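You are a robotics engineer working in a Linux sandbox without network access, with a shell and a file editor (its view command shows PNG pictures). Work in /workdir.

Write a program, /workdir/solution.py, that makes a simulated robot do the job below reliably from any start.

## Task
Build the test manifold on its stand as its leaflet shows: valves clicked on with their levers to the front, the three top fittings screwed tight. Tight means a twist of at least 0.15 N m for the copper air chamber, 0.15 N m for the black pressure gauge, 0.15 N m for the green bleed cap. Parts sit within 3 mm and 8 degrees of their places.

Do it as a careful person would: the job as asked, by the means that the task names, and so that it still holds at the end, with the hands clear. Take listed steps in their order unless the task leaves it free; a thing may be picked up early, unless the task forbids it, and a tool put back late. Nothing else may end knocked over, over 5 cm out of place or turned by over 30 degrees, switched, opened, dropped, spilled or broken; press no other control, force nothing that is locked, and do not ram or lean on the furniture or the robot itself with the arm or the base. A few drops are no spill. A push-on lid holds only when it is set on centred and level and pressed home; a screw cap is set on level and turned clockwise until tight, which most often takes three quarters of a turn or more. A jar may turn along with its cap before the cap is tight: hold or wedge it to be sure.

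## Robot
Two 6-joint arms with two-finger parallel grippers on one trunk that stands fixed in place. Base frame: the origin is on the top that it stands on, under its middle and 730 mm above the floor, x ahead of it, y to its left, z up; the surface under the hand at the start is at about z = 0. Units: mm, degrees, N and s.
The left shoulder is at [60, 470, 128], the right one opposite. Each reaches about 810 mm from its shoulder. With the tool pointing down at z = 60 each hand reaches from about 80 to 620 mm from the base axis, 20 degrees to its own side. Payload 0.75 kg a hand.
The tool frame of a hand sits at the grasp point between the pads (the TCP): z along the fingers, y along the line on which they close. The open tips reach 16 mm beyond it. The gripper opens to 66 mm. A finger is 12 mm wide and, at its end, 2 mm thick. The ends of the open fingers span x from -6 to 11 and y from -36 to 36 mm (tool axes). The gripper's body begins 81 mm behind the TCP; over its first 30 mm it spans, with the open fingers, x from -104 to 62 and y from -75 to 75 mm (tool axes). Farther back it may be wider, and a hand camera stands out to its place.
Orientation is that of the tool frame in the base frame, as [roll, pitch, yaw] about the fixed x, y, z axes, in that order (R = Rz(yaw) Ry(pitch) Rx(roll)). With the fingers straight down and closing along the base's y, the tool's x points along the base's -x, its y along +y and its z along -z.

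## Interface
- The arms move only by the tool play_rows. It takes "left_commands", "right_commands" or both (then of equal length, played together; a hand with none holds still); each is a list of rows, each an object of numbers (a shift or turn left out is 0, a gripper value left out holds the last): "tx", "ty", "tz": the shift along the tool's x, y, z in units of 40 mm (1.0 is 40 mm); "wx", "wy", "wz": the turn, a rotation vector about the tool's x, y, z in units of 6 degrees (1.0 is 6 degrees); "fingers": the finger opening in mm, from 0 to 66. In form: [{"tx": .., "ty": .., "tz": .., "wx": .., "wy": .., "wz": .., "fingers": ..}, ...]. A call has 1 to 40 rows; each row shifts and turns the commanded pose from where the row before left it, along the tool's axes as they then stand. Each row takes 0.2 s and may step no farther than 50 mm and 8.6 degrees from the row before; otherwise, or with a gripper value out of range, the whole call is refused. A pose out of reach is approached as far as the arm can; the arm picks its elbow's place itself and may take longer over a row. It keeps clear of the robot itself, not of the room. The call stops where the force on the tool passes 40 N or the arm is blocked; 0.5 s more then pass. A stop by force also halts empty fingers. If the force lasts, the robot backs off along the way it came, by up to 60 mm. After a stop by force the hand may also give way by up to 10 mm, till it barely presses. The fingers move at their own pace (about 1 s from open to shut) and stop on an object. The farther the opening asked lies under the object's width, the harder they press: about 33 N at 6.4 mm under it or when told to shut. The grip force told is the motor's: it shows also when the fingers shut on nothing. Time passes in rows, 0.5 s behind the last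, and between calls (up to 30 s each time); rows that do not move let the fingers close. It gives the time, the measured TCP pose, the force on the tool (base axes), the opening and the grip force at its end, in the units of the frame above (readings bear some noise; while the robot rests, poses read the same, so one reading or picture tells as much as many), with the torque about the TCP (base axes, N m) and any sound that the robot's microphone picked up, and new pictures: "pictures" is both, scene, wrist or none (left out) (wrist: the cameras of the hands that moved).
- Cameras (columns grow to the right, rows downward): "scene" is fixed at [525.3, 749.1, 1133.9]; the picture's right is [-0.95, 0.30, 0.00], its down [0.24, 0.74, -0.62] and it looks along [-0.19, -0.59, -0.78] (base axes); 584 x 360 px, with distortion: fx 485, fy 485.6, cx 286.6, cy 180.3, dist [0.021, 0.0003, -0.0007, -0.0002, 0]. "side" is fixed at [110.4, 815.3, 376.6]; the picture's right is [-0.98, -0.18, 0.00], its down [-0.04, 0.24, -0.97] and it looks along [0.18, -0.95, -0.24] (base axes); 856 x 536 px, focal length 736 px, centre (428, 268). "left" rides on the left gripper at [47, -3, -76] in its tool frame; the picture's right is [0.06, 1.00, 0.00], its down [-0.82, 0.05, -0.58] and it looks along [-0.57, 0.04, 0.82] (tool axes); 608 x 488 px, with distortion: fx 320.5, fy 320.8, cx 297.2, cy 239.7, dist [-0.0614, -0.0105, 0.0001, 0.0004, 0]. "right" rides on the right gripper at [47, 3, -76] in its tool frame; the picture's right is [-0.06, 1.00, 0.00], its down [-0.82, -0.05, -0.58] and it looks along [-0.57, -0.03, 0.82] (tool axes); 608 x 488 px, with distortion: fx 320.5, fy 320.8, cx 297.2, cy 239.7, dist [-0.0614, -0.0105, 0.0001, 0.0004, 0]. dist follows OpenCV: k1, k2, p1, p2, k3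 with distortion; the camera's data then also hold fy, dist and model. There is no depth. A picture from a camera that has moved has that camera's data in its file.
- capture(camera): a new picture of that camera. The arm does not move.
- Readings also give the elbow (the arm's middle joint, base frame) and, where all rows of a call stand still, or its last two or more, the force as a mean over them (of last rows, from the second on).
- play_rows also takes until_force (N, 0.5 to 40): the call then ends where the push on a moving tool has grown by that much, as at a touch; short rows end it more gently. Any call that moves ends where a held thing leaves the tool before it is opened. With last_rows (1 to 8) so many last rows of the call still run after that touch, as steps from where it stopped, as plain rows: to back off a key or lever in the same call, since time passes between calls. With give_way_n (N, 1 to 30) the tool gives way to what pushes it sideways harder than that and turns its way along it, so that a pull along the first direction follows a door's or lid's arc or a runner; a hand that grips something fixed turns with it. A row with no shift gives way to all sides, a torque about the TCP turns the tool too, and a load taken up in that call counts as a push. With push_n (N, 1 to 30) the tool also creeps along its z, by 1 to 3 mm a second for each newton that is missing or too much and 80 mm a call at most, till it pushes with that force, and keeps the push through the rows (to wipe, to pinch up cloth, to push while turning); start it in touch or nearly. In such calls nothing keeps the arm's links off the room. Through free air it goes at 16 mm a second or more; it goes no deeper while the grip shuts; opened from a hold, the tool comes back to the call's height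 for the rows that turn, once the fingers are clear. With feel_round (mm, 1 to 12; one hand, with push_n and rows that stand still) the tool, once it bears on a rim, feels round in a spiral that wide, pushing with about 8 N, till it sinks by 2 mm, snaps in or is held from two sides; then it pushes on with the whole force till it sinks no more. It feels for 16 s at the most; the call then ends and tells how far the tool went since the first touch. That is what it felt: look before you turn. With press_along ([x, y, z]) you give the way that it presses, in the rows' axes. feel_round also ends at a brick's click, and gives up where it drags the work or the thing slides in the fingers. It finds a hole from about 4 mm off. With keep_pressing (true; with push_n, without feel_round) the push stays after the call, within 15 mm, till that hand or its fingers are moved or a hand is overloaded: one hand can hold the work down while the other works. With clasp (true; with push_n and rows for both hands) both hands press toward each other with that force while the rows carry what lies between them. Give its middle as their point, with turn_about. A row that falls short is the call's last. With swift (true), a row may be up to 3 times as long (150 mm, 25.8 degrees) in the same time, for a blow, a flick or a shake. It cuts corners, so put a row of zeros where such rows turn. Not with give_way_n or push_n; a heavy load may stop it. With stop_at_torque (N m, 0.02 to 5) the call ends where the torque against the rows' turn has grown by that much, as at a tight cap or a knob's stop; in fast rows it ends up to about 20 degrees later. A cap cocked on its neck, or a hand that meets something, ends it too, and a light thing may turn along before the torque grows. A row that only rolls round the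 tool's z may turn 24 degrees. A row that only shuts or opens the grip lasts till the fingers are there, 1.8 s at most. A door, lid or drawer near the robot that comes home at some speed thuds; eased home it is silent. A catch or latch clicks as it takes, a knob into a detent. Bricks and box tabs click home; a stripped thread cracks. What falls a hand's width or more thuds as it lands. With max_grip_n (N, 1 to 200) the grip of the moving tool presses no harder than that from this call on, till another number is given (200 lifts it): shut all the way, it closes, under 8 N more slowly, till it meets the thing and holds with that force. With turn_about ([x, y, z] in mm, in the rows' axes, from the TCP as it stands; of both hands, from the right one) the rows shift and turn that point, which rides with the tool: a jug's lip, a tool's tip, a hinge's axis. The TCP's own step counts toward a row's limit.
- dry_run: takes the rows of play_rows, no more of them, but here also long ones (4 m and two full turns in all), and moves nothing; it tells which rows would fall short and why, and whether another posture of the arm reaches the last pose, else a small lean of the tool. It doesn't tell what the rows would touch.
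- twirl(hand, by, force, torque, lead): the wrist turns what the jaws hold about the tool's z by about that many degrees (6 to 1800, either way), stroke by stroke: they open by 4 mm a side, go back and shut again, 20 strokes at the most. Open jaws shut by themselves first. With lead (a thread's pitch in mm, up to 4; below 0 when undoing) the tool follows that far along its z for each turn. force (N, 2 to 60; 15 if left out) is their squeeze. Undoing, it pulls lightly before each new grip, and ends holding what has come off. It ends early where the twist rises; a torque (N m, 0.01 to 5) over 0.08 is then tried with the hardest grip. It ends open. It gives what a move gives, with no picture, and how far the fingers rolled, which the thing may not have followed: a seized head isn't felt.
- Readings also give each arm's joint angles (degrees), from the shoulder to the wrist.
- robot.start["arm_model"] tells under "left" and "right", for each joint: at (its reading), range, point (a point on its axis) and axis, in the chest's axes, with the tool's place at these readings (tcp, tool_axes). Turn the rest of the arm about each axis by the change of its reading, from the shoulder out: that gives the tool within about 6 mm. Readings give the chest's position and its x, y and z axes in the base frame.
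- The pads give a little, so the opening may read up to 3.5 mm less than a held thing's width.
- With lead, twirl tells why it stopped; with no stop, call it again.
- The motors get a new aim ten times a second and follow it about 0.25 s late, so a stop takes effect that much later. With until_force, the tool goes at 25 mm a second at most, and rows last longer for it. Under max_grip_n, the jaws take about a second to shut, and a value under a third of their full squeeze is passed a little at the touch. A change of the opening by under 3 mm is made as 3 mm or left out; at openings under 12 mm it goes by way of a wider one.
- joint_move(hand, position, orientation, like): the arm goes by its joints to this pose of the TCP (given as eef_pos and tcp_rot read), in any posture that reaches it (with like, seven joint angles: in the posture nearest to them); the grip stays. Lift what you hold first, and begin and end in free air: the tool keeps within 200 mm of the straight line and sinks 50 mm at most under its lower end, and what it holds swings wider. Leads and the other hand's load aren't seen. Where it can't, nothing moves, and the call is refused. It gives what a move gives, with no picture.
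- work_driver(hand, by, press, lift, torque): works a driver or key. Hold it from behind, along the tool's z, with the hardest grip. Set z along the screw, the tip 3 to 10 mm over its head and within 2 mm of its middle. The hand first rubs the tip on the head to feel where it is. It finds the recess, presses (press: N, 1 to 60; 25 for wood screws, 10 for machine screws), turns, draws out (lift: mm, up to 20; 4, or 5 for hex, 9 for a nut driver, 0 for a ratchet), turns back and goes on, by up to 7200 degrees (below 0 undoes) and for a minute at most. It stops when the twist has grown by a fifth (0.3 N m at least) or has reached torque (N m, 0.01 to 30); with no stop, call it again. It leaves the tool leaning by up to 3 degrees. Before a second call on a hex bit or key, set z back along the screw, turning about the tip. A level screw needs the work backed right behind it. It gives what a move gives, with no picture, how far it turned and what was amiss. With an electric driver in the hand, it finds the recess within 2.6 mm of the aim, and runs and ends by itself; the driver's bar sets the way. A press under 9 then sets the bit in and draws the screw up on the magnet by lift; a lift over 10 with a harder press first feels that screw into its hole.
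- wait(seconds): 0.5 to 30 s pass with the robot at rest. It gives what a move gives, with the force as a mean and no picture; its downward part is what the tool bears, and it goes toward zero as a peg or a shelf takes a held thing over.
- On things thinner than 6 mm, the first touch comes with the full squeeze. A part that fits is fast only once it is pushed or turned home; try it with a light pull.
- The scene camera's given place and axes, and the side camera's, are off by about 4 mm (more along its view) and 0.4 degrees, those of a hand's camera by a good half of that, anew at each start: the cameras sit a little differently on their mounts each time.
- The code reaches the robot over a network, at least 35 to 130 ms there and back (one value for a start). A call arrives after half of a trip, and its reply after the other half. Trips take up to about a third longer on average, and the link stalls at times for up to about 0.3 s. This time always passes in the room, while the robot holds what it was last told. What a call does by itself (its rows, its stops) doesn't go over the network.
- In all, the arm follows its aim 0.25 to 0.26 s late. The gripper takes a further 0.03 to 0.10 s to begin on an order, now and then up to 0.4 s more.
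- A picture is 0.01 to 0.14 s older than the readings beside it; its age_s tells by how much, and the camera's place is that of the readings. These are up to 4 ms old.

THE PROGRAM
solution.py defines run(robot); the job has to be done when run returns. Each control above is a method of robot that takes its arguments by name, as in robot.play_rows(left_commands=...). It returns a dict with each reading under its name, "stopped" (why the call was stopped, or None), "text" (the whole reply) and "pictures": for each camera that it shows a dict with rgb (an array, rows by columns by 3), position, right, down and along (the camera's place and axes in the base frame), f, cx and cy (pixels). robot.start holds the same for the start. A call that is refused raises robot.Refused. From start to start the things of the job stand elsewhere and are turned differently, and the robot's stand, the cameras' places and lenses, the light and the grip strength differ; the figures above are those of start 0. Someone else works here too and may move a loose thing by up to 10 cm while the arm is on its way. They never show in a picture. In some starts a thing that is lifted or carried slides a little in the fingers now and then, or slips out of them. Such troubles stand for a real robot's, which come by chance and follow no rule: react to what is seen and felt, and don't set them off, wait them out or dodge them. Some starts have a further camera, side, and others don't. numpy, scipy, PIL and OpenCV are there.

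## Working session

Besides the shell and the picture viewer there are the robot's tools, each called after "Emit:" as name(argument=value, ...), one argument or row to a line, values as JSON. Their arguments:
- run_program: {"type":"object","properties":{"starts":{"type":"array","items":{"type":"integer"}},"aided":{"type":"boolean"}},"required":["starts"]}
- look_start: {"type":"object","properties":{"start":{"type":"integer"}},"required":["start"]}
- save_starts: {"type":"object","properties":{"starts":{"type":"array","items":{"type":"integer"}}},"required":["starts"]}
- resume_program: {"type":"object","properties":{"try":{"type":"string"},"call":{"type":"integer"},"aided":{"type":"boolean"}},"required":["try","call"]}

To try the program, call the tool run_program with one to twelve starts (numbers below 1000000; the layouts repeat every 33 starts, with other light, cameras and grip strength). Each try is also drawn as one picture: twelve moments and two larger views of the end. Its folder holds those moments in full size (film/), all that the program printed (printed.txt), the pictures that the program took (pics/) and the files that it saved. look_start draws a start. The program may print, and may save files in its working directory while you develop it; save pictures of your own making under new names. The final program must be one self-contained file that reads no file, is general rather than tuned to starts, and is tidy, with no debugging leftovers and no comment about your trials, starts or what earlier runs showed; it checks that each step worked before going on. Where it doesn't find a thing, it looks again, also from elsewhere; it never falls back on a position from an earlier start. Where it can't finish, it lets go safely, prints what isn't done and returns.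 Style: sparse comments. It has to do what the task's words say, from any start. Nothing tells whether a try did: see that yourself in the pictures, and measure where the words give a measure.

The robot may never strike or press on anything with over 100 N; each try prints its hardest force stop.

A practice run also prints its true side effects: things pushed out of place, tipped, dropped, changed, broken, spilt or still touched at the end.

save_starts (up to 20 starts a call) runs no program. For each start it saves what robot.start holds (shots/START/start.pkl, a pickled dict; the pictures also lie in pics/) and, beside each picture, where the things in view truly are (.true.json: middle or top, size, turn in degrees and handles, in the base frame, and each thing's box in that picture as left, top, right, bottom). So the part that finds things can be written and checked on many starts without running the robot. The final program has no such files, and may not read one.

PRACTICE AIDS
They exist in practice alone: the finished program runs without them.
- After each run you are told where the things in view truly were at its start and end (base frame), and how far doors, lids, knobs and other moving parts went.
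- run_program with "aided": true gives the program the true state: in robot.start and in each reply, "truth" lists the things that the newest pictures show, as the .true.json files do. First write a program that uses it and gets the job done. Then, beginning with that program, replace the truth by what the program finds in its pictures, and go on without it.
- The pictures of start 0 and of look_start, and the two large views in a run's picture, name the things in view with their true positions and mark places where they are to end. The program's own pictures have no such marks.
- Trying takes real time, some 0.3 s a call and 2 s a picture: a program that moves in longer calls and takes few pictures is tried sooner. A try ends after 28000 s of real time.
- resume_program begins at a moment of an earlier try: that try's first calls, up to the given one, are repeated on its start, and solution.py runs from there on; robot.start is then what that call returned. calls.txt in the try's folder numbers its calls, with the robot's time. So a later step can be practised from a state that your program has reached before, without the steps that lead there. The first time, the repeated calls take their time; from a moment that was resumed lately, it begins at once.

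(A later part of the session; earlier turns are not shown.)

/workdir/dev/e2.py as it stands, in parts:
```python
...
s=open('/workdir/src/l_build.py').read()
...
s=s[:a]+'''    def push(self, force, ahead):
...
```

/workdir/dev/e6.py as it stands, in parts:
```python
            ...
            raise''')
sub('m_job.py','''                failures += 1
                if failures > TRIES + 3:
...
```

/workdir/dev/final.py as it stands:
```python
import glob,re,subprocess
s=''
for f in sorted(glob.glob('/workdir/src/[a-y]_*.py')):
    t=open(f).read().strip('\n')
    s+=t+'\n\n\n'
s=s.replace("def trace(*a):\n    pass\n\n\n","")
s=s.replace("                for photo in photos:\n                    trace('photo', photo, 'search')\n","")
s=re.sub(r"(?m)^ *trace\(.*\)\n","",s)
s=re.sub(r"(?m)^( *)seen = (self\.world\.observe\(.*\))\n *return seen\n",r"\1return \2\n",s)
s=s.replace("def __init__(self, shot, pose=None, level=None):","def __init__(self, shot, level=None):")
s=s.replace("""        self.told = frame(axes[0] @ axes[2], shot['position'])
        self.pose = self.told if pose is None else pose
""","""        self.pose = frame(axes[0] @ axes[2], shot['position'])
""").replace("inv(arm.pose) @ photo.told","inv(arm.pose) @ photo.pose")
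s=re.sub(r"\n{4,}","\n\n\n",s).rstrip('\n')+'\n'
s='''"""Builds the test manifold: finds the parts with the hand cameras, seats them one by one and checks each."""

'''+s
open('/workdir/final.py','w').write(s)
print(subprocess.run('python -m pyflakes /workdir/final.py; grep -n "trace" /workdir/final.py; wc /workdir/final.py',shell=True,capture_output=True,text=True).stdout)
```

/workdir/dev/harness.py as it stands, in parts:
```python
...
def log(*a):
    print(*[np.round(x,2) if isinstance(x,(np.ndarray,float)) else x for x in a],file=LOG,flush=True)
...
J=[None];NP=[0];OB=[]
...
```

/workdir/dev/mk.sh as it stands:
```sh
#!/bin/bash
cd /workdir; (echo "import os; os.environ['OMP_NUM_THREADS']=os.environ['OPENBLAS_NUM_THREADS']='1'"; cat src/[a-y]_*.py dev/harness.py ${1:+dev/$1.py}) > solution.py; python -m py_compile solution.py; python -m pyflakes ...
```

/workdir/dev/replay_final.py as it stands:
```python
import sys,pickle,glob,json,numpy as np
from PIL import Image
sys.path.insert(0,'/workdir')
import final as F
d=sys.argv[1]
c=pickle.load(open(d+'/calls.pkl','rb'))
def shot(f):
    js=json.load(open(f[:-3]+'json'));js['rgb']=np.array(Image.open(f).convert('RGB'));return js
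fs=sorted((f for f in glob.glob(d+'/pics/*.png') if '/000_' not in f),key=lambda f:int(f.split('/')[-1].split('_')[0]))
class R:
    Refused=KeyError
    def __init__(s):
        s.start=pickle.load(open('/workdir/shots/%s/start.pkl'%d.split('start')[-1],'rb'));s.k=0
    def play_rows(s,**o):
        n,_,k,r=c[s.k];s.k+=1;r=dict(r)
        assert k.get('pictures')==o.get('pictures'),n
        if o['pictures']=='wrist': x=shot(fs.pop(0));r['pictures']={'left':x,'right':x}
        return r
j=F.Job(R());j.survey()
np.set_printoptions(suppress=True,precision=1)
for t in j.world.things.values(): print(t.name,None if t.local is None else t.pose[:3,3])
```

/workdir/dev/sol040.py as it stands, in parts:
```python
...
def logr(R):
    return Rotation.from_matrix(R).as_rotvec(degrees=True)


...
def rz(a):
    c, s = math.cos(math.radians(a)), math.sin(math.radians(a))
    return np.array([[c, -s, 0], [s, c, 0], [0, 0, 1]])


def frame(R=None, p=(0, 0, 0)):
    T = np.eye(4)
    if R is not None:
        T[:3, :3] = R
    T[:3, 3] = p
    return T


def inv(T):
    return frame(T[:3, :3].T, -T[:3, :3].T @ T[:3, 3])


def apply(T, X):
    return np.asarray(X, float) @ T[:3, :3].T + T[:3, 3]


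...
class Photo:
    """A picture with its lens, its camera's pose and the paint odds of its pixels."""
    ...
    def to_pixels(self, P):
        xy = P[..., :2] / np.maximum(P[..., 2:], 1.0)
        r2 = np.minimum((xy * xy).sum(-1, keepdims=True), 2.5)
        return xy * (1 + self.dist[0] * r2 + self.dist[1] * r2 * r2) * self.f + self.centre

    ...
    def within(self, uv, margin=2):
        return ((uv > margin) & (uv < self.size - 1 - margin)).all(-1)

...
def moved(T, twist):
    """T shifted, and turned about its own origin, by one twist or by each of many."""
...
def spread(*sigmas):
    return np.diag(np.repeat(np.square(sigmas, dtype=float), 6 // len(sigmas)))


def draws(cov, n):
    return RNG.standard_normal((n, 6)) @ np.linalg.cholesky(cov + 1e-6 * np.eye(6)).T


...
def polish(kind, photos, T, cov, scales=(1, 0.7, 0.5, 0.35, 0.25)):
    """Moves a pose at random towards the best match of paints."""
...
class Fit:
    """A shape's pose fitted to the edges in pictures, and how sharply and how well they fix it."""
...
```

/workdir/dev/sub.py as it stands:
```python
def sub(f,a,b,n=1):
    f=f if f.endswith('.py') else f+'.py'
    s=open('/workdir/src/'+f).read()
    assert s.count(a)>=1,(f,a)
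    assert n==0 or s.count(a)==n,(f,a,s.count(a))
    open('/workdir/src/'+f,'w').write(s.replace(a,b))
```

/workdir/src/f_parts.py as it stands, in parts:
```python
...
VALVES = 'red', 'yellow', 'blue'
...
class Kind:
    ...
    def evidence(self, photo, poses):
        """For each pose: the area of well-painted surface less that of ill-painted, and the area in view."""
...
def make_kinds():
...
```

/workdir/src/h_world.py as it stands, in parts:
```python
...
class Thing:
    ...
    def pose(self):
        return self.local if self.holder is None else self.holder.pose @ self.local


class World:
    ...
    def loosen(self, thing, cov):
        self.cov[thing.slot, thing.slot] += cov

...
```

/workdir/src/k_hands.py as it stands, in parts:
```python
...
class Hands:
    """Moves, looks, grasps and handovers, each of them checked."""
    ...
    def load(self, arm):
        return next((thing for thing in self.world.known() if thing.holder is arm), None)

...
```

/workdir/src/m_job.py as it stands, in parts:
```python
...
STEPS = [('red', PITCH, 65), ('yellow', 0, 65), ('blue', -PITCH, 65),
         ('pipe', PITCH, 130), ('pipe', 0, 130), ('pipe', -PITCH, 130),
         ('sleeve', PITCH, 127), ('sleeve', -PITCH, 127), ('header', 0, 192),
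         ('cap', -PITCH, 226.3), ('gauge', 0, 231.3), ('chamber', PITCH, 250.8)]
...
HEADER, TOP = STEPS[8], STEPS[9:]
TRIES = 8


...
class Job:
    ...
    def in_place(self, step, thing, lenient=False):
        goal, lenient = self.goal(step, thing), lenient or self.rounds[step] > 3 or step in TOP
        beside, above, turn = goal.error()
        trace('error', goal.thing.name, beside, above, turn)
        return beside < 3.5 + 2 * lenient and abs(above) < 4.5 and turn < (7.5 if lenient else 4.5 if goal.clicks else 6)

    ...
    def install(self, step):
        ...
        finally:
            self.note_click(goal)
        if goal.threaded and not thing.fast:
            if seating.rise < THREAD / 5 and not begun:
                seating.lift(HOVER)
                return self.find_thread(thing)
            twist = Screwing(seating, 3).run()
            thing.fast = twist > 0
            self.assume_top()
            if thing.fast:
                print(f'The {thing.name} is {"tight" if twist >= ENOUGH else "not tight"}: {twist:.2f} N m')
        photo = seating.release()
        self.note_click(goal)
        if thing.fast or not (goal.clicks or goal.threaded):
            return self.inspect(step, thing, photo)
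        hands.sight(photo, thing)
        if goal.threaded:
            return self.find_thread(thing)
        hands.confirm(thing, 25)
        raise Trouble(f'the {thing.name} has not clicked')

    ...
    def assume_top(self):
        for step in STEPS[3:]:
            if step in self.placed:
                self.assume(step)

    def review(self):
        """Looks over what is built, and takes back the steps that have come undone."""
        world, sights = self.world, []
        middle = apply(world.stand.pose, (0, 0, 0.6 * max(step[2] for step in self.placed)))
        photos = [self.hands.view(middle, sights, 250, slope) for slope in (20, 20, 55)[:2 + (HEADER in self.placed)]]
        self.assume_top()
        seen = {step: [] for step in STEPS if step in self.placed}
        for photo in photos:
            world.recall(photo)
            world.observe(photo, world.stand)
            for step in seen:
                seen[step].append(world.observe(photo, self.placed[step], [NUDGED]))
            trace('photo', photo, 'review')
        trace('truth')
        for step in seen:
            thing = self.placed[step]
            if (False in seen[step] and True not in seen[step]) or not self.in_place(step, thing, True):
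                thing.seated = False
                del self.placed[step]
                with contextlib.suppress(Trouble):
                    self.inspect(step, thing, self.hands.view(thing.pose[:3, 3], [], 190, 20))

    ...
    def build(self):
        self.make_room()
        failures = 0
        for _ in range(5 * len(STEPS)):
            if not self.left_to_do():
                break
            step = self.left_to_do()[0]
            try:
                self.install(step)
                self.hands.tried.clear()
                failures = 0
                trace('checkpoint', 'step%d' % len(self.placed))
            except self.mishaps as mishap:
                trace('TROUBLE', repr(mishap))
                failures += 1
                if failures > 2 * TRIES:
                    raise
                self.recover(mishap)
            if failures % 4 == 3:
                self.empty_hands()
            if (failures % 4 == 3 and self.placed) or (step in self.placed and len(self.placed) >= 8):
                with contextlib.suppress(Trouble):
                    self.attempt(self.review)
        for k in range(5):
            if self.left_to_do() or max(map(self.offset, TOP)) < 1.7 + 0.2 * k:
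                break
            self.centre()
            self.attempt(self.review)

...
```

```bash
cd /workdir; cat > dev/mixed.py <<'EOF'

if not os.getcwd().endswith('start500'):
    _ltd=Job.left_to_do
    Job.left_to_do=lambda s:[k for k in _ltd(s) if k[0] in VALVES]
    Job.make_room=lambda s:None
    Job.offset=lambda s,k:0
_snap=Hands.snap
def _s(self,arm):
    p=_snap(self,arm);tr=self.world.robot.last_truth
    if tr and J[0].placed: log('     valves',*['%s %s'%(x['name'].split()[0],x.get('yaw')) for x in tr if 'valve' in x['name'] and x['centre'][2]>55])
    return p
Hands.snap=_s
EOF
dev/mk.sh mixed; export OMP_NUM_THREADS=1 OPENBLAS_NUM_THREADS=1; cd dev; timeout 500 python smoke.py "/workdir/runs/03?_start30/ck_survey*" 2>&1 | tail -4
```

```text
  File "/workdir/src/h_world.py", line 237, in lever_scores
    kind, key, middle = thing.kind, thing.kind.keys[0], apply(inv(photo.pose), thing.pose[:3, 3])
                                                                  ^^^^^^^^^^
AttributeError: 'NoneType' object has no attribute 'pose'
```

```bash
cd /workdir/dev; grep -n "turn_over" smoke.py; sed -i 's/turn_over *= *lambda\([^:]*\): *False/check_lever=lambda\1:True/' smoke.py; grep -n "check_lever" smoke.py;  export OMP_NUM_THREADS=1 OPENBLAS_NUM_THREADS=1; timeout 500 python smoke.py "/workdir/runs/03?_start30/ck_survey*" 2>&1 | tail -3
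cd /workdir; cp solution.py dev/sol041.py; sed 's/sol040/sol041/; s/^S=\[\].*$/S=[]/; /^def hook/,/^World.turn_over/d' dev/lever_dump.py > /tmp/ld2.py; python /tmp/ld2.py /workdir/runs/040_start115 2>&1 | tail -3; grep -E "lever|best" /tmp/rp115/log.txt | head -50
```

```text
37:World.develop=lambda *a:None;World.observe=lambda *a,**k:True;World.recall=World.turn_over=World.check_loose=lambda *a:None
    kind, key, middle = thing.kind, thing.kind.keys[0], apply(inv(photo.pose), thing.pose[:3, 3])
                                                                  ^^^^^^^^^^
AttributeError: 'NoneType' object has no attribute 'pose'
The yellow valve has clicked on
diverged 139
0
  best header 0.85/0.93 [ 159.3  -264.15   32.25] [-0. -0.  1.]
  best red 0.82/0.79 [340.36 115.26  28.32] [-0.94  0.34  0.08]
  best yellow 0.88/0.72 [288.03 147.55  46.41] [ 0. -0.  1.]
  best blue 0.93/0.62 [522.07 108.99  26.39] [0.28 0.96 0.01]
  best chamber 0.80/0.90 [ 484.55 -193.56   13.17] [ 1.   -0.06  0.03]
  best gauge 0.81/0.80 [ 325.23 -120.5    30.92] [ 0. -0.  1.]
  best cap 0.98/0.93 [ 217.85 -443.1    13.24] [0.01 0.01 1.  ]
  best sleeve 1 1.00/0.77 [170.46 -67.85  28.09] [ 0. -0.  1.]
  best sleeve 2 1.00/0.80 [169.13  -6.25  27.24] [ 0.  0. -1.]
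  lever red 4.8228364 [4.93 3.77] [15  0] 0.4 0
  lever yellow 0.88280004 [0.88 0.89] [ 0 11] -0.012000024 0
  lever blue 0.49166995 [0.49 0.56] [0 1] -0.06666666 0
  lever red 4.549735 [4.55 3.16] [ 0 11] 0.4 0
  lever yellow 3.9332547 [3.93 2.96] [ 0 12] 0.4 0
  lever blue 1.02355 [1.02 1.01] [0 1] -0.050000012 0
  lever blue -0.19248036 [-0.15  0.03] [2 0] -0.23089108 0
  lever red 4.60065 [4.6  3.37] [0 0] 0.4 0
  lever yellow 1.1382382 [1.14 0.97] [ 0 10] 0.4 0
  lever blue 3.323154 [3.32 3.36] [0 0] -0.2642243 1
  lever red 3.64002 [3.64 2.59] [0 0] 0.4 0
  lever yellow 2.5999885 [2.6  2.29] [0 0] 0.4 0
  lever blue 3.314319 [3.31 3.29] [0 0] 0.22111416 0
  lever red 3.750028 [3.75 3.31] [ 0 13] 0.4 0
  lever yellow 2.4988565 [2.5  1.85] [0 1] 0.4 0
  lever red 3.9835176 [3.98 3.64] [0 0] 0.4 0
  lever yellow 2.0502763 [2.05 1.54] [0 0] 0.4 0
  lever blue 3.5287871 [3.53 3.53] [0 0] 0.2211144 0
  lever blue 2.493105 [2.49 2.43] [0 0] 0.2794447 0
  lever red 3.9418087 [3.94 3.28] [0 0] 0.4 0
  lever yellow 2.208862 [2.21 1.81] [0 0] 0.4 0
  lever blue 2.6006036 [2.6  2.59] [0 0] 0.29430485 0
  lever red 5.262866 [5.26 4.  ] [ 0 12] 0.4 0
  lever red 5.488659 [5.49 4.49] [0 0] 0.4 0
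  lever red 5.5363097 [5.54 4.49] [0 0] 0.4 0
  lever red 1.7083669 [1.71 1.31] [0 0] 0.4 0
  lever red 1.9562364 [1.96 1.48] [0 0] 0.4 0
  lever red 5.3356447 [5.34 4.02] [ 0 12] 0.4 0
  lever red 2.1757975 [2.18 1.48] [0 0] 0.4 0
  lever red 2.4614491 [2.46 1.71] [0 0] 0.4 0
  lever red 2.4777422 [2.48 1.78] [0 0] 0.4 0
  lever red 1.9166667 [1.92 1.66] [0 0] 0.4 0
  lever yellow 1.1903763 [1.19 1.1 ] [0 0] 0.4 0
  lever yellow 0.59365463 [0.59 0.27] [0 0] 0.4 0
  lever yellow 0.5317767 [0.53 0.16] [0 0] 0.4 0
  lever yellow 0.39587694 [0.4  0.09] [0 0] 0.4 0
  lever yellow 0.8597862 [0.86 0.76] [0 0] 0.4 0
```

```bash
cd /workdir/dev; sed -i 's/World.observe=lambda/World.check_lever=World.observe=lambda/; s/World.turn_over=//' smoke.py; export OMP_NUM_THREADS=1 OPENBLAS_NUM_THREADS=1; timeout 500 python smoke.py "/workdir/runs/03?_start30/ck_survey*" 2>&1 | tail -2
```

```text
The chamber is tight: 0.28 N m
left [] [757]
```

Emit:
run_program(
  starts=[500,117,120,115],
  aided=true,
)

```text
start 500: the program ran to its end; ended at 1671 s after 812 calls; force stops 0; side effects: none; picture: runs/042_start500/film.png
truly, at the start (base frame, mm): copper pipe middle [458.0, 95.0, 62.0], turned -89.0 degrees; copper pipe middle [402.0, 94.0, 62.0], turned -89.0 degrees; copper pipe middle [346.0, 93.0, 62.0], turned -89.0 degrees; foam pipe sleeve middle [100.0, -5.0, 27.0], turned 68.0 degrees; foam pipe sleeve middle [302.0, -34.0, 25.0], turned -3.0 degrees; brass header middle [158.0, -183.0, 32.0], turned 90.0 degrees; red shut-off valve middle [368.0, 11.0, 47.0], turned -89.0 degrees; yellow shut-off valve middle [269.0, 22.0, 26.0], turned 165.0 degrees; blue shut-off valve middle [424.0, 38.0, 26.0], turned 122.0 degrees; copper air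 chamber middle [369.0, -541.0, 13.0], turned 37.0 degrees; black pressure gauge middle [487.0, -510.0, 19.0], turned 40.0 degrees; green bleed cap middle [347.0, -558.0, 14.0], turned -170.0 degrees; pipe peg board middle [344.0, 53.0, 15.0], turned -89.0 degrees; blue touch-up pot middle [305.0, 275.0, 24.0], turned -90.0 degrees; owners label middle [420.0, 285.0, 75.0], turned -90.0 degrees; red key box middle [210.0, 275.0, 15.0], turned -87.0 degrees
truly, at the end (base frame, mm): copper pipe middle [309.0, -270.0, 130.0], turned 35.0 degrees; copper pipe middle [310.0, -190.0, 130.0], turned -103.0 degrees; copper pipe middle [310.0, -110.0, 130.0], turned -80.0 degrees; foam pipe sleeve middle [309.0, -270.0, 127.0], turned -1.0 degrees; foam pipe sleeve middle [310.0, -110.0, 127.0], turned 87.0 degrees; brass header middle [310.0, -190.0, 192.0], turned -90.0 degrees; red shut-off valve middle [304.0, -110.0, 65.0], turned -91.0 degrees; yellow shut-off valve middle [304.0, -190.0, 65.0], turned -91.0 degrees; blue shut-off valve middle [303.0, -270.0, 65.0], turned -86.0 degrees; copper air chamber middle [310.0, -110.0, 251.0], turned 77.0 degrees; black pressure gauge middle [310.0, -190.0, 231.0], turned 85.0 degrees; green bleed cap middle [309.0, -270.0, 226.0], turned -137.0 degrees; yellow knob box middle [210.0, 365.0, 18.0], turned -87.0 degrees; green touch-up pot middle [305.0, 365.0, 24.0], turned -90.0 degrees; red key box middle [210.0, 275.0, 15.0], turned -87.0 degrees; blue touch-up pot middle [305.0, 275.0, 24.0], turned -90.0 degrees
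The red valve has clicked on
The yellow valve has clicked on
The blue valve has clicked on
The cap finds no thread
The cap is tight: 0.23 N m
The gauge is tight: 0.39 N m
The chamber is tight: 0.26 N m

start 117: the program ran to its end; ended at 384 s after 194 calls; force stops 0; side effects: none; picture: runs/042_start117/film.png
truly, at the start (base frame, mm): copper pipe middle [423.0, 151.0, 62.0], turned -101.0 degrees; copper pipe middle [368.0, 161.0, 62.0], turned -101.0 degrees; copper pipe middle [313.0, 171.0, 62.0], turned -101.0 degrees; foam pipe sleeve middle [183.0, -82.0, 27.0], turned 142.0 degrees; foam pipe sleeve middle [214.0, -130.0, 16.0], turned 82.0 degrees; brass header middle [352.0, -321.0, 44.0], turned -101.0 degrees; red shut-off valve middle [296.0, 90.0, 26.0], turned -71.0 degrees; yellow shut-off valve middle [143.0, 131.0, 17.0], turned 171.0 degrees; blue shut-off valve middle [447.0, 53.0, 21.0], turned -29.0 degrees; copper air chamber middle [440.0, -238.0, 14.0], turned 70.0 degrees; black pressure gauge middle [444.0, -396.0, 31.0], turned -109.0 degrees; green bleed cap middle [462.0, -149.0, 14.0], turned -157.0 degrees; pipe peg board middle [303.0, 133.0, 15.0], turned -101.0 degrees; fittings peg board middle [313.0, -392.0, 11.0], turned -92.0 degrees; leaflet middle [609.0, -168.0, 133.0], turned -90.0 degrees; owners label middle [420.0, 335.0, 75.0], turned -90.0 degrees
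truly, at the end (base frame, mm): copper pipe middle [423.0, 151.0, 62.0], turned -101.0 degrees; copper pipe middle [368.0, 161.0, 62.0], turned -101.0 degrees; copper pipe middle [313.0, 171.0, 62.0], turned -101.0 degrees; foam pipe sleeve middle [183.0, -82.0, 27.0], turned 142.0 degrees; foam pipe sleeve middle [214.0, -130.0, 16.0], turned 82.0 degrees; brass header middle [352.0, -321.0, 44.0], turned -101.0 degrees; red shut-off valve middle [304.0, -60.0, 66.0], turned -90.0 degrees; yellow shut-off valve middle [304.0, -140.0, 65.0], turned -91.0 degrees; blue shut-off valve middle [304.0, -220.0, 65.0], turned -90.0 degrees; copper air chamber middle [440.0, -238.0, 14.0], turned 70.0 degrees; black pressure gauge middle [444.0, -396.0, 31.0], turned -109.0 degrees; green bleed cap middle [462.0, -149.0, 14.0], turned -157.0 degrees; red key box middle [210.0, 325.0, 15.0], turned -87.0 degrees; blue touch-up pot middle [305.0, 325.0, 24.0], turned -90.0 degrees; yellow knob box middle [210.0, 415.0, 18.0], turned -87.0 degrees; green touch-up pot middle [305.0, 415.0, 24.0], turned -90.0 degrees
The red valve has clicked on
The yellow valve has clicked on
The blue valve has clicked on

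start 120: the program ran to its end; ended at 387 s after 190 calls; force stops 0; side effects: none; picture: runs/042_start120/film.png
truly, at the start (base frame, mm): copper pipe middle [440.0, 168.0, 62.0], turned -106.0 degrees; copper pipe middle [386.0, 183.0, 62.0], turned -106.0 degrees; copper pipe middle [332.0, 199.0, 62.0], turned -106.0 degrees; foam pipe sleeve middle [577.0, 160.0, 27.0], turned 65.0 degrees; foam pipe sleeve middle [160.0, -109.0, 27.0], turned -162.0 degrees; brass header middle [300.0, -449.0, 39.0], turned 105.0 degrees; red shut-off valve middle [282.0, 131.0, 26.0], turned -144.0 degrees; yellow shut-off valve middle [148.0, 168.0, 19.0], turned -132.0 degrees; blue shut-off valve middle [458.0, 87.0, 22.0], turned -34.0 degrees; copper air chamber middle [273.0, -229.0, 14.0], turned 71.0 degrees; black pressure gauge middle [432.0, -98.0, 25.0], turned -94.0 degrees; green bleed cap middle [470.0, -182.0, 14.0], turned 56.0 degrees; pipe peg board middle [318.0, 161.0, 15.0], turned -106.0 degrees; blue touch-up pot middle [355.0, 375.0, 24.0], turned -90.0 degrees; red key box middle [260.0, 375.0, 15.0], turned -87.0 degrees; fittings peg board middle [305.0, -329.0, 11.0], turned -98.0 degrees
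truly, at the end (base frame, mm): copper pipe middle [440.0, 168.0, 62.0], turned -106.0 degrees; copper pipe middle [386.0, 183.0, 62.0], turned -106.0 degrees; copper pipe middle [332.0, 199.0, 62.0], turned -106.0 degrees; foam pipe sleeve middle [577.0, 160.0, 27.0], turned 65.0 degrees; foam pipe sleeve middle [160.0, -109.0, 27.0], turned -162.0 degrees; brass header middle [300.0, -449.0, 39.0], turned 105.0 degrees; red shut-off valve middle [353.0, -10.0, 65.0], turned -91.0 degrees; yellow shut-off valve middle [354.0, -89.0, 65.0], turned -91.0 degrees; blue shut-off valve middle [354.0, -169.0, 65.0], turned -91.0 degrees; copper air chamber middle [273.0, -229.0, 14.0], turned 71.0 degrees; black pressure gauge middle [432.0, -98.0, 25.0], turned -94.0 degrees; green bleed cap middle [470.0, -182.0, 14.0], turned 56.0 degrees; red key box middle [260.0, 375.0, 15.0], turned -87.0 degrees; blue touch-up pot middle [355.0, 375.0, 24.0], turned -90.0 degrees; yellow knob box middle [260.0, 465.0, 18.0], turned -87.0 degrees; fittings peg board middle [305.0, -329.0, 11.0], turned -98.0 degrees
The red valve has clicked on
The yellow valve has clicked on
The blue valve has clicked on

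start 115: the program ran to its end; ended at 392 s after 192 calls; force stops 0; side effects: none; picture: runs/042_start115/film.png
truly, at the start (base frame, mm): copper pipe middle [513.0, 189.0, 62.0], turned -101.0 degrees; copper pipe middle [458.0, 199.0, 62.0], turned -101.0 degrees; copper pipe middle [403.0, 210.0, 62.0], turned -101.0 degrees; foam pipe sleeve middle [173.0, -68.0, 27.0], turned 168.0 degrees; foam pipe sleeve middle [172.0, -6.0, 27.0], turned 97.0 degrees; brass header middle [161.0, -264.0, 32.0], turned 109.0 degrees; red shut-off valve middle [342.0, 110.0, 25.0], turned -103.0 degrees; yellow shut-off valve middle [285.0, 148.0, 47.0], turned -101.0 degrees; blue shut-off valve middle [529.0, 107.0, 22.0], turned -17.0 degrees; copper air chamber middle [487.0, -195.0, 14.0], turned 176.0 degrees; black pressure gauge middle [328.0, -121.0, 31.0], turned -178.0 degrees; green bleed cap middle [219.0, -443.0, 14.0], turned 156.0 degrees; pipe peg board middle [393.0, 171.0, 15.0], turned -101.0 degrees; fittings peg board middle [370.0, -325.0, 11.0], turned -90.0 degrees; blue touch-up pot middle [355.0, 375.0, 24.0], turned -90.0 degrees; owners label middle [470.0, 385.0, 75.0], turned -90.0 degrees
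truly, at the end (base frame, mm): copper pipe middle [510.0, 190.0, 62.0], turned -101.0 degrees; copper pipe middle [455.0, 201.0, 62.0], turned -101.0 degrees; copper pipe middle [401.0, 211.0, 62.0], turned -101.0 degrees; foam pipe sleeve middle [173.0, -68.0, 27.0], turned 168.0 degrees; foam pipe sleeve middle [172.0, -6.0, 27.0], turned 97.0 degrees; brass header middle [161.0, -264.0, 32.0], turned 109.0 degrees; red shut-off valve middle [354.0, -10.0, 65.0], turned -91.0 degrees; yellow shut-off valve middle [354.0, -90.0, 66.0], turned -89.0 degrees; blue shut-off valve middle [354.0, -170.0, 66.0], turned -91.0 degrees; copper air chamber middle [487.0, -195.0, 14.0], turned 176.0 degrees; black pressure gauge middle [394.0, -486.0, 19.0], turned 142.0 degrees; green bleed cap middle [219.0, -443.0, 14.0], turned 156.0 degrees; red key box middle [260.0, 375.0, 15.0], turned -87.0 degrees; blue touch-up pot middle [355.0, 375.0, 24.0], turned -90.0 degrees; yellow knob box middle [260.0, 465.0, 18.0], turned -87.0 degrees; green touch-up pot middle [355.0, 465.0, 24.0], turned -90.0 degrees
The red valve has clicked on
The yellow valve has clicked on
The blue valve has clicked on
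```

```bash
cd /workdir; grep -nE "^(TROUBLE|CRASH|STOPPED|END|checkpoint s)|     valves|error (red|yellow|blue)|no thread" runs/042_start500/log.txt | cut -c1-120 | awk -F: '{k=$0; sub(/^[0-9]+:/,"",k); if(k!=p) print; p=k}' | head -150
```

```text
49:checkpoint survey 36 67.5 real 184 cpu 66
100:  error red 0.28 1.52 1.9
101:checkpoint step1 93 199.5 real 321 cpu 85
104:     valves red -91.0
108:     valves red -91.0 yellow 167.0
113:     valves red -91.0 yellow 66.0
137:     valves red -91.0 yellow -90.0
151:     valves red -91.0 yellow -100.0
163:     valves red -91.0 yellow -91.0
166:  error yellow 0.37 1.64 1.41
167:checkpoint step2 148 312.1 real 433 cpu 97
169:     valves red -91.0 yellow -91.0
173:     valves red -91.0 yellow -91.0 blue 121.0
178:     valves red -91.0 yellow -91.0 blue -31.0
182:     valves red -91.0 yellow -91.0 blue -13.0
202:     valves red -91.0 yellow -91.0 blue -80.0
217:     valves red -91.0 yellow -91.0 blue -85.0
230:     valves red -91.0 yellow -91.0 blue -86.0
233:  error blue 0.33 0.83 3.52
234:checkpoint step3 202 413.4 real 525 cpu 104
236:     valves red -91.0 yellow -91.0 blue -86.0
266:checkpoint step4 231 460.0 real 561 cpu 105
268:     valves red -91.0 yellow -91.0 blue -86.0
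298:checkpoint step5 259 504.1 real 597 cpu 107
300:     valves red -91.0 yellow -91.0 blue -86.0
347:checkpoint step6 308 606.7 real 680 cpu 114
349:     valves red -91.0 yellow -91.0 blue -86.0
427:checkpoint step7 378 717.5 real 794 cpu 120
429:     valves red -91.0 yellow -91.0 blue -86.0
482:checkpoint step8 429 802.8 real 880 cpu 123
483:     valves red -91.0 yellow -91.0 blue -86.0
490:  error red 0.36 0.12 1.73
491:  error yellow 0.26 0.27 1.23
492:  error blue 0.33 0.08 3.93
499:     valves red -91.0 yellow -91.0 blue -86.0
532:checkpoint step9 468 873.0 real 948 cpu 127
533:     valves red -91.0 yellow -91.0 blue -86.0
542:  error red 0.32 0.12 1.71
543:  error yellow 0.25 0.21 1.26
544:  error blue 0.29 0.09 3.94
552:     valves red -91.0 yellow -91.0 blue -86.0
580:  no thread cap
581:checkpoint step8 505 941.4 real 1006 cpu 131
583:     valves red -91.0 yellow -91.0 blue -86.0
627:checkpoint step9 546 1011.3 real 1077 cpu 134
628:     valves red -91.0 yellow -91.0 blue -86.0
637:  error red 0.28 0.13 1.71
638:  error yellow 0.21 0.17 1.26
639:  error blue 0.24 0.09 3.98
647:     valves red -91.0 yellow -91.0 blue -86.0
689:checkpoint step10 605 1164.7 real 1268 cpu 139
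690:     valves red -91.0 yellow -91.0 blue -86.0
699:  error red 0.26 0.1 1.7
700:  error yellow 0.14 0.14 1.2
701:  error blue 0.21 0.09 3.96
710:     valves red -91.0 yellow -91.0 blue -86.0
753:checkpoint step11 663 1323.6 real 1508 cpu 144
754:     valves red -91.0 yellow -91.0 blue -86.0
763:  error red 0.29 0.07 1.7
764:  error yellow 0.14 0.09 1.19
765:  error blue 0.22 0.08 3.98
775:     valves red -91.0 yellow -91.0 blue -86.0
877:checkpoint step12 781 1606.8 real 1884 cpu 160
878:     valves red -91.0 yellow -91.0 blue -86.0
887:  error red 0.22 0.07 1.67
888:  error yellow 0.08 0.09 1.16
889:  error blue 0.25 0.1 3.99
899:     valves red -91.0 yellow -91.0 blue -86.0
917:  error red 0.18 0.04 1.66
918:  error yellow 0.06 0.06 1.13
919:  error blue 0.25 0.11 3.98
929:END [] calls 812 real 1945 cpu 165
```

```bash
cd /workdir/dev; cat > spin500.py <<'EOF'
from lib import *
from PIL import Image
import json
K=make_kinds()
d='/workdir/runs/039_start500'
fs=sorted((f for f in glob.glob(d+'/pics/*.png') if '/000_' not in f),key=lambda f:int(f.split('/')[-1].split('_')[0]))
def shot(f):
    js=json.load(open(f[:-3]+'json'));js['rgb']=np.array(Image.open(f).convert('RGB'));return js
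lev={s:Photo(shot(d+'/pics/000_%s.png'%s)).wood for s in('left','right')}
S0=frame(None,(310,-190,0));ims=[]
for f in fs[34:]:
    side=f.split('_')[-1][:-4];p=Photo(shot(f),level=lev[side]);p.left=p.map
    c=apply(inv(p.pose)@S0,(0,-80,65))
    if not(60<c[2]<330 and p.within(p.to_pixels(c),40)): continue
    st=K['stand'];poses=moved(S0,draws(spread(12,3),1500));T=polish(st,[p],poses[st.evidence(p,poses)[0].argmax()],spread(6,2))[0]
    fit=Fit(st.shape,[p],T,S0,spread(12,3),(10,7,5,4,3,3))
    if fit.share<.55 or fit.points<90: continue
    V=fit.pose@frame(rz(180),(0,-80,65))
    best=max((Fit(K['blue'].shape,[p],V@frame(rz(a)),V,spread(1.5,1.5,1.5,1,1,15),(7,5,4,3,3)) for a in(-10,0,10)),key=Fit.worth)
    if best.share<.6: continue
    print(f.split('/')[-1],'stand %.2f/%d blue %.2f/%d spin %.1f sd %.1f'%(fit.share,fit.points,best.share,best.points,logr((inv(V)@best.pose)[:3,:3])[2],1/math.sqrt(best.info[5,5]+1e-3)))
EOF
export OMP_NUM_THREADS=1 OPENBLAS_NUM_THREADS=1; timeout 400 python spin500.py
```

```text
658_right.png stand 0.60/313 blue 0.72/98 spin 5.7 sd 1.4
660_right.png stand 0.61/312 blue 0.65/117 spin 7.6 sd 0.9
720_right.png stand 0.60/314 blue 0.62/118 spin 7.7 sd 0.8
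829_right.png stand 0.61/308 blue 0.70/95 spin 6.3 sd 1.5
831_right.png stand 0.61/308 blue 0.66/110 spin 8.3 sd 0.8
855_right.png stand 0.59/311 blue 0.63/109 spin 7.3 sd 0.9
857_right.png stand 0.60/311 blue 0.70/94 spin 5.4 sd 1.4
```

```bash
cd /workdir/dev; sed -i 's/fit.share<.55 or fit.points<90/fit.share<.33 or fit.points<60/; s/best.share<.6:/best.share<.5:/; s/fs\[34:\]/fs[34:110]/' spin500.py; export OMP_NUM_THREADS=1 OPENBLAS_NUM_THREADS=1; timeout 400 python spin500.py; ls ../runs/039_start500/pics/*.png | wc -l; ls ../runs/039_start500/pics/*.png | sed 's/.*\///' | tr '\n' ' '
```

```text
240_right.png stand 0.34/371 blue 0.73/112 spin -6.4 sd 3.3
340_right.png stand 0.44/298 blue 0.79/120 spin 7.7 sd 0.6
349_right.png stand 0.43/318 blue 0.79/130 spin 8.0 sd 0.5
358_right.png stand 0.44/285 blue 0.78/121 spin 7.9 sd 0.6
426_left.png stand 0.38/226 blue 0.85/126 spin 8.3 sd 1.3
448_left.png stand 0.37/223 blue 0.84/127 spin 7.9 sd 1.3
462_left.png stand 0.40/222 blue 0.86/127 spin 7.6 sd 1.3
463_right.png stand 0.41/300 blue 0.78/122 spin 7.6 sd 0.6
477_right.png stand 0.45/358 blue 0.50/122 spin 8.0 sd 0.6
480_right.png stand 0.51/332 blue 0.60/125 spin 7.8 sd 0.6
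482_right.png stand 0.43/322 blue 0.67/115 spin 6.3 sd 1.2
513_right.png stand 0.52/312 blue 0.66/129 spin 8.2 sd 0.6
519_right.png stand 0.41/292 blue 0.59/110 spin 7.3 sd 1.2
597_right.png stand 0.51/314 blue 0.64/130 spin 7.9 sd 0.6
155
000_left.png 000_right.png 000_scene.png 000_side.png 002_right.png 005_right.png 008_right.png 011_right.png 013_right.png 016_right.png 019_right.png 021_right.png 024_right.png 026_right.png 029_left.png 031_left.png 034_left.png 036_left.png 039_left.png 042_left.png 044_left.png 047_left.png 051_right.png 060_right.png 063_right.png 073_right.png 076_right.png 090_right.png 095_right.png 106_right.png 119_right.png 123_left.png 128_left.png 132_left.png 139_left.png 142_left.png 144_right.png 147_right.png 159_left.png 160_right.png 166_right.png 179_right.png 190_right.png 194_left.png 200_left.png 203_left.png 205_right.png 207_right.png 215_left.png 216_right.png 221_right.png 231_right.png 240_right.png 243_right.png 250_right.png 255_right.png 264_right.png 273_right.png 275_right.png 282_right.png 286_right.png 295_right.png 303_right.png 307_left.png 316_left.png 318_left.png 321_right.png 324_right.png 333_left.png 334_right.png 340_right.png 349_right.png 358_right.png 360_right.png 367_right.png 373_left.png 374_right.png 382_left.png 383_right.png 392_left.png 393_right.png 407_right.png 410_right.png 421_right.png 426_left.png 427_right.png 448_left.png 449_right.png 462_left.png 463_right.png 477_right.png 480_right.png 482_right.png 484_right.png 490_right.png 494_right.png 502_right.png 511_right.png 513_right.png 516_left.png 519_right.png 521_right.png 530_right.png 534_right.png 548_right.png 553_right.png 556_right.png 566_right.png 568_right.png 575_right.png 579_right.png 585_right.png 595_right.png 597_right.png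 600_left.png 603_right.png 605_right.png 613_right.png 617_right.png 626_right.png 655_right.png 658_right.png 660_right.png 662_right.png 664_right.png 674_right.png 678_right.png 688_right.png 718_right.png 720_right.png 723_left.png 726_right.png 728_right.png 739_right.png 742_right.png 744_left.png 746_left.png 756_right.png 757_left.png 760_left.png 762_right.png 766_right.png 774_left.png 775_right.png 780_right.png 795_right.png 827_right.png 829_right.png 831_right.png 833_right.png 835_right.png 853_right.png 855_right.png 857_right.png 859_right.png 
```

```bash
cd /workdir/dev; python - <<'EOF'
import cv2,numpy as np
d='/workdir/runs/039_start500/pics/'
ims=[]
for n in ('221_right','231_right','240_right','255_right','264_right','273_right','286_right','295_right','303_right'):
    im=cv2.imread(d+n+'.png');cv2.putText(im,n,(5,20),0,.7,(255,255,255),2);ims.append(cv2.resize(im,None,fx=.8,fy=.8,interpolation=cv2.INTER_AREA))
cv2.imwrite('/workdir/v/m.png',np.vstack([np.hstack(ims[i:i+3]) for i in (0,3,6)]))
EOF
```

```text
(no output)
```

View /workdir/v/m.png

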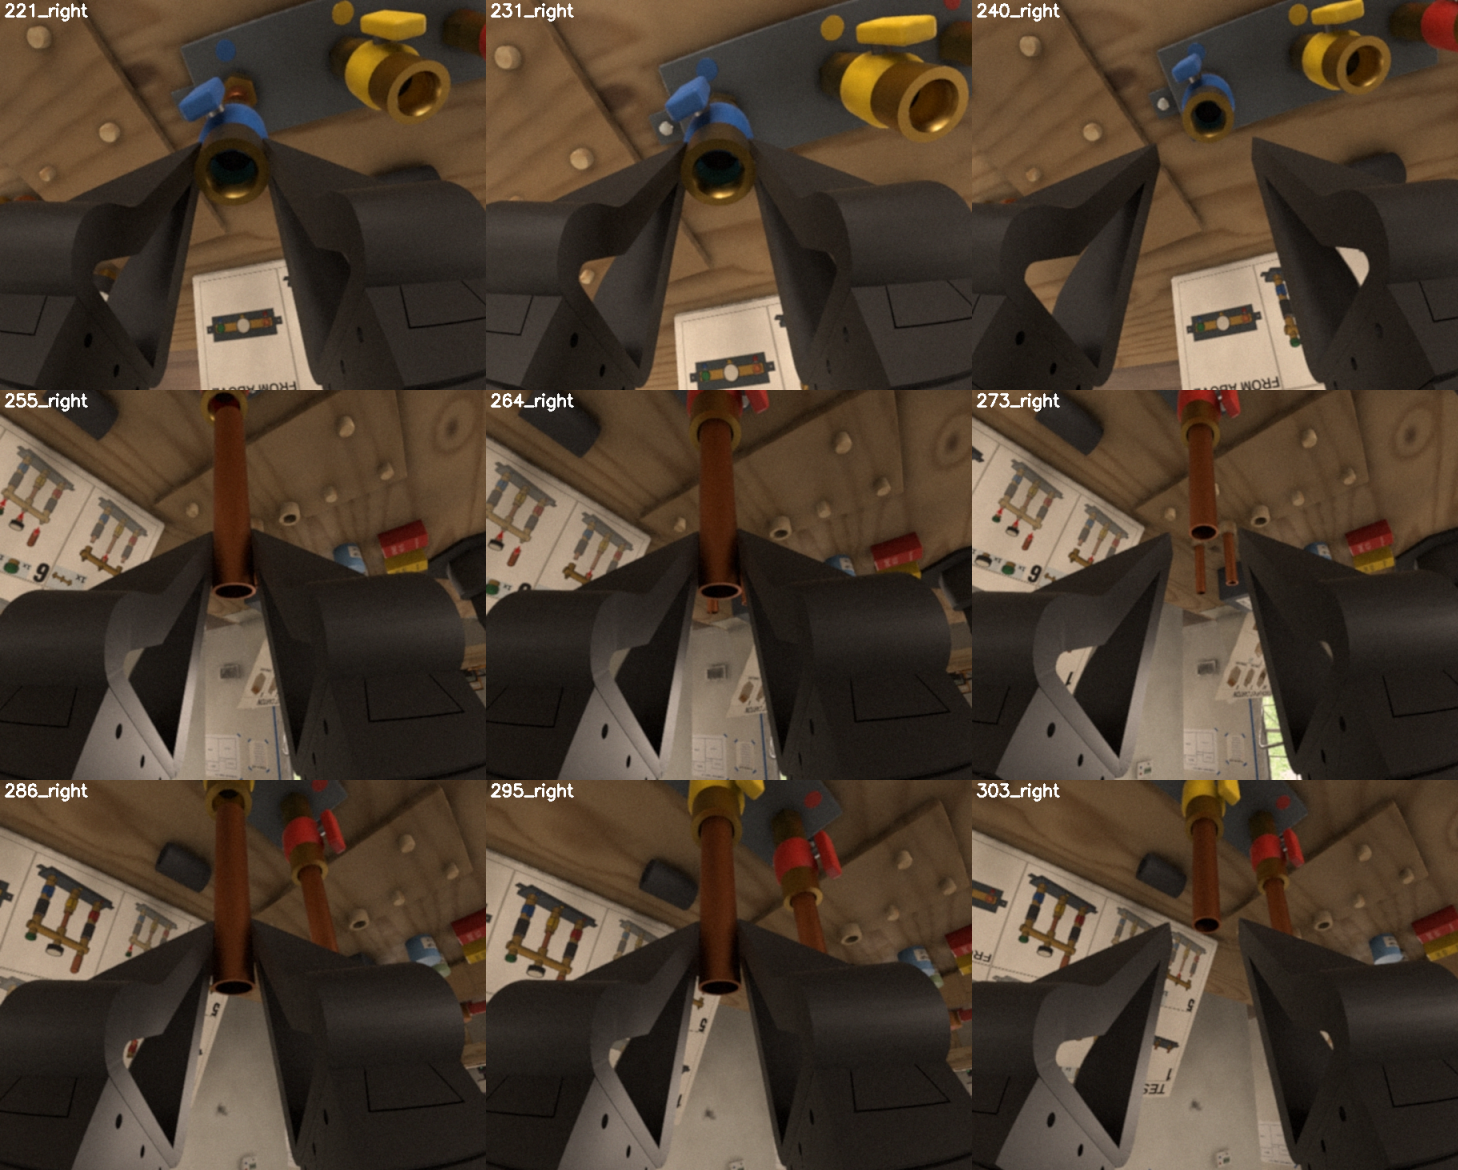

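```bash
cd /workdir; cat > /tmp/ed.py <<'EOF'
import sys
sys.path.insert(0,'/workdir/dev')
from sub import sub
sub('m_job.py',"""        self.assume_top()
        seen = {step: [] for step in STEPS if step in self.placed}
""","""        self.assume_top()
        seen = {step: [] for step in STEPS if step in self.placed}
        only_valves = all(step[0] in VALVES for step in seen)
        for step in seen if only_valves else ():
            world.loosen(self.placed[step], spread(0, 0, 0, 0, 0, 5))
""")
sub('m_job.py',"not self.in_place(step, thing, True):","not self.in_place(step, thing, not only_valves):")
sub('m_job.py',"(step in self.placed and len(self.placed) >= 8):","(step in self.placed and len(self.placed) in REVIEWS):")
sub('m_job.py',"TRIES = 8\n","# with so many parts in place, the work is looked over\nREVIEWS = 3, 8, 9, 10, 11, 12\nTRIES = 8\n")
EOF
python /tmp/ed.py; grep -n "def spread" -A6 src/*.py; dev/mk.sh valves; export OMP_NUM_THREADS=1 OPENBLAS_NUM_THREADS=1; cd dev; timeout 500 python smoke.py "/workdir/runs/03?_start30/ck_survey*" 2>&1 | tail -2; grep -n "checkpoint step[123]" ../runs/042_start500/log.txt ../runs/042_start117/log.txt ../runs/042_start120/log.txt ../runs/042_start115/log.txt
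```

```text
src/g_fit.py:20:def spread(*sigmas):
src/g_fit.py-21-    return np.diag(np.repeat(np.square(sigmas, dtype=float), 6 // len(sigmas)))
src/g_fit.py-22-
src/g_fit.py-23-
src/g_fit.py-24-def draws(cov, n):
src/g_fit.py-25-    return RNG.standard_normal((n, 6)) @ np.linalg.cholesky(cov + 1e-6 * np.eye(6)).T
src/g_fit.py-26-
The chamber is tight: 0.28 N m
left [] [761]
../runs/042_start500/log.txt:101:checkpoint step1 93 199.5 real 321 cpu 85
../runs/042_start500/log.txt:167:checkpoint step2 148 312.1 real 433 cpu 97
../runs/042_start500/log.txt:234:checkpoint step3 202 413.4 real 525 cpu 104
../runs/042_start500/log.txt:689:checkpoint step10 605 1164.7 real 1268 cpu 139
../runs/042_start500/log.txt:753:checkpoint step11 663 1323.6 real 1508 cpu 144
../runs/042_start500/log.txt:877:checkpoint step12 781 1606.8 real 1884 cpu 160
../runs/042_start117/log.txt:112:checkpoint step1 108 228.2 real 347 cpu 74
../runs/042_start117/log.txt:177:checkpoint step2 161 327.4 real 444 cpu 81
../runs/042_start117/log.txt:218:checkpoint step3 193 381.1 real 491 cpu 85
../runs/042_start120/log.txt:88:checkpoint step1 84 182.4 real 293 cpu 65
../runs/042_start120/log.txt:150:checkpoint step2 132 274.1 real 387 cpu 71
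../runs/042_start120/log.txt:215:checkpoint step3 189 383.3 real 479 cpu 76
../runs/042_start115/log.txt:86:checkpoint step1 82 181.4 real 286 cpu 65
../runs/042_start115/log.txt:150:checkpoint step2 138 283.2 real 382 cpu 71
../runs/042_start115/log.txt:214:checkpoint step3 191 388.7 real 475 cpu 75
```

Emit:
resume_program(
  try="042_start500",
  call=148,
  aided=true,
)

```text
start 500: the program ran to its end; ended at 431 s after 57 calls; force stops 0; side effects: none; picture: runs/043_start500/film.png
truly, at the start (base frame, mm): copper pipe middle [458.0, 95.0, 62.0], turned -89.0 degrees; copper pipe middle [402.0, 94.0, 62.0], turned -89.0 degrees; copper pipe middle [346.0, 93.0, 62.0], turned -89.0 degrees; foam pipe sleeve middle [100.0, -5.0, 27.0], turned 68.0 degrees; foam pipe sleeve middle [302.0, -34.0, 25.0], turned -3.0 degrees; brass header middle [158.0, -183.0, 32.0], turned 90.0 degrees; red shut-off valve middle [368.0, 11.0, 47.0], turned -89.0 degrees; yellow shut-off valve middle [269.0, 22.0, 26.0], turned 165.0 degrees; blue shut-off valve middle [424.0, 38.0, 26.0], turned 122.0 degrees; copper air chamber middle [369.0, -541.0, 13.0], turned 37.0 degrees; black pressure gauge middle [487.0, -510.0, 19.0], turned 40.0 degrees; green bleed cap middle [347.0, -558.0, 14.0], turned -170.0 degrees; pipe peg board middle [344.0, 53.0, 15.0], turned -89.0 degrees; blue touch-up pot middle [305.0, 275.0, 24.0], turned -90.0 degrees; owners label middle [420.0, 285.0, 75.0], turned -90.0 degrees; red key box middle [210.0, 275.0, 15.0], turned -87.0 degrees
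truly, at the end (base frame, mm): copper pipe middle [458.0, 95.0, 62.0], turned -89.0 degrees; copper pipe middle [402.0, 94.0, 62.0], turned -89.0 degrees; copper pipe middle [346.0, 93.0, 62.0], turned -89.0 degrees; foam pipe sleeve middle [100.0, -5.0, 27.0], turned 68.0 degrees; foam pipe sleeve middle [436.0, -127.0, 16.0], turned 0.0 degrees; brass header middle [158.0, -183.0, 32.0], turned 90.0 degrees; red shut-off valve middle [305.0, -110.0, 66.0], turned -91.0 degrees; yellow shut-off valve middle [304.0, -190.0, 66.0], turned -91.0 degrees; blue shut-off valve middle [305.0, -270.0, 66.0], turned -88.0 degrees; copper air chamber middle [369.0, -541.0, 13.0], turned 37.0 degrees; black pressure gauge middle [487.0, -510.0, 19.0], turned 40.0 degrees; green bleed cap middle [347.0, -558.0, 14.0], turned -170.0 degrees; yellow knob box middle [210.0, 365.0, 18.0], turned -87.0 degrees; green touch-up pot middle [305.0, 365.0, 24.0], turned -90.0 degrees; red key box middle [210.0, 275.0, 15.0], turned -87.0 degrees; blue touch-up pot middle [305.0, 275.0, 24.0], turned -90.0 degrees
The blue valve has clicked on
```

```bash
cd /workdir; tail -16 runs/043_start500/log.txt | cut -c1-200; python dev/final.py; python dev/check.py; cp final.py solution.py; cp final.py final_v3.py; wc -l solution.py; grep -n "trace\|open(\|pickle" solution.py | head; export OMP_NUM_THREADS=1; python dev/replay_final.py runs/034_start46 | head -4; grep -n "#" solution.py | cut -c1-150
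```

```text
  push 4 4.17 [1.53 0.17] [-0.   -0.01] [-2.07 -2.38 17.97] T
  reply right 411.5 heard: snap
  push 8 1.47 [1.2  0.18] [-0.   -0.01] [-1.67 -1.78 15.73] 
  photo 10 sight call 200 stand 0.65/155/0.4 red 0.91/42/0.4 yellow 0.81/120/1.5 blue 0.91/112/1.0
  lever blue 1.7890482 [1.79 1.49] [0 0] 0.4 0
  error blue 0.46 1.33 2.63
checkpoint step3 200 417.7 real 320 cpu 9
  photo 11 review call 204 stand 0.80/134/0.7 red 0.92/63/1.0 yellow 0.90/119/0.8 blue 0.87/105/3.2
  photo 12 review call 204 stand 0.59/194/0.6 red 0.85/130/1.3 yellow 0.78/147/1.3 blue 0.89/106/1.1
  est stand [ 313.76 -188.69] 0.27
  valves red -91.0 yellow -91.0 blue -88.0
  true header [158.0, -183.0, 32.0] chamber [369.0, -541.0, 13.0] gauge [487.0, -510.0, 19.0] cap [347.0, -558.0, 14.0]
  error red 0.63 0.26 3.4
  error yellow 0.28 0.49 1.33
  error blue 0.64 0.5 1.48
END [] calls 205 real 330 cpu 11
1295:        doubt = math.sqrt(np.trace(cov[:3, :3]) + np.trace(cov[3:, 3:]) * (kind.shape.radius / 100) ** 2)
  2694  15992 128376 /workdir/final.py

checked 131
2694 solution.py
1295:        doubt = math.sqrt(np.trace(cov[:3, :3]) + np.trace(cov[3:, 3:]) * (kind.shape.radius / 100) ** 2)
stand [360.4 -86.1   0. ]
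pipe 1 [359.6 196.1  62. ]
pipe 2 [415.6 198.   62. ]
pipe 3 [471.5 200.   62. ]
108:# ---------------------------------------------------------------- kinematics
161:# ---------------------------------------------------------------- shapes
329:# ---------------------------------------------------------------- paints
332:# paint, share, mean and spread of (log r/g, log b/g, log g) against the bare top, and the r-b correlation
397:# ---------------------------------------------------------------- pictures
541:# ---------------------------------------------------------------- arms
704:# ---------------------------------------------------------------- parts
832:# each board: where to seek it, its pegs' height, its pegs, its cups
871:# ---------------------------------------------------------------- fitting shapes to pictures
1006:# ---------------------------------------------------------------- the table
1111:# ---------------------------------------------------------------- what is known
1463:# ---------------------------------------------------------------- keeping clear
1566:# ---------------------------------------------------------------- planning grasps
1573:# stretches to take a part by: their axis, their half width, and places along it with a cost each
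1850:# ---------------------------------------------------------------- handling
1940:    # looking
2017:    # grasping
2119:# ---------------------------------------------------------------- seating
2338:# ---------------------------------------------------------------- the job
2340:# each hand's tool places for the first look round: x, y, z, yaw and tilt
2348:# each step: the sort of part, its place along the stand and its height
2353:# each sort: how deep it goes onto its seat, the lean of the tool that it bears, and the most that it is pushed with
2356:# how far each sort may stray in its seat: along and about x, y and z
2360:# with so many parts in place, the work is looked over
```

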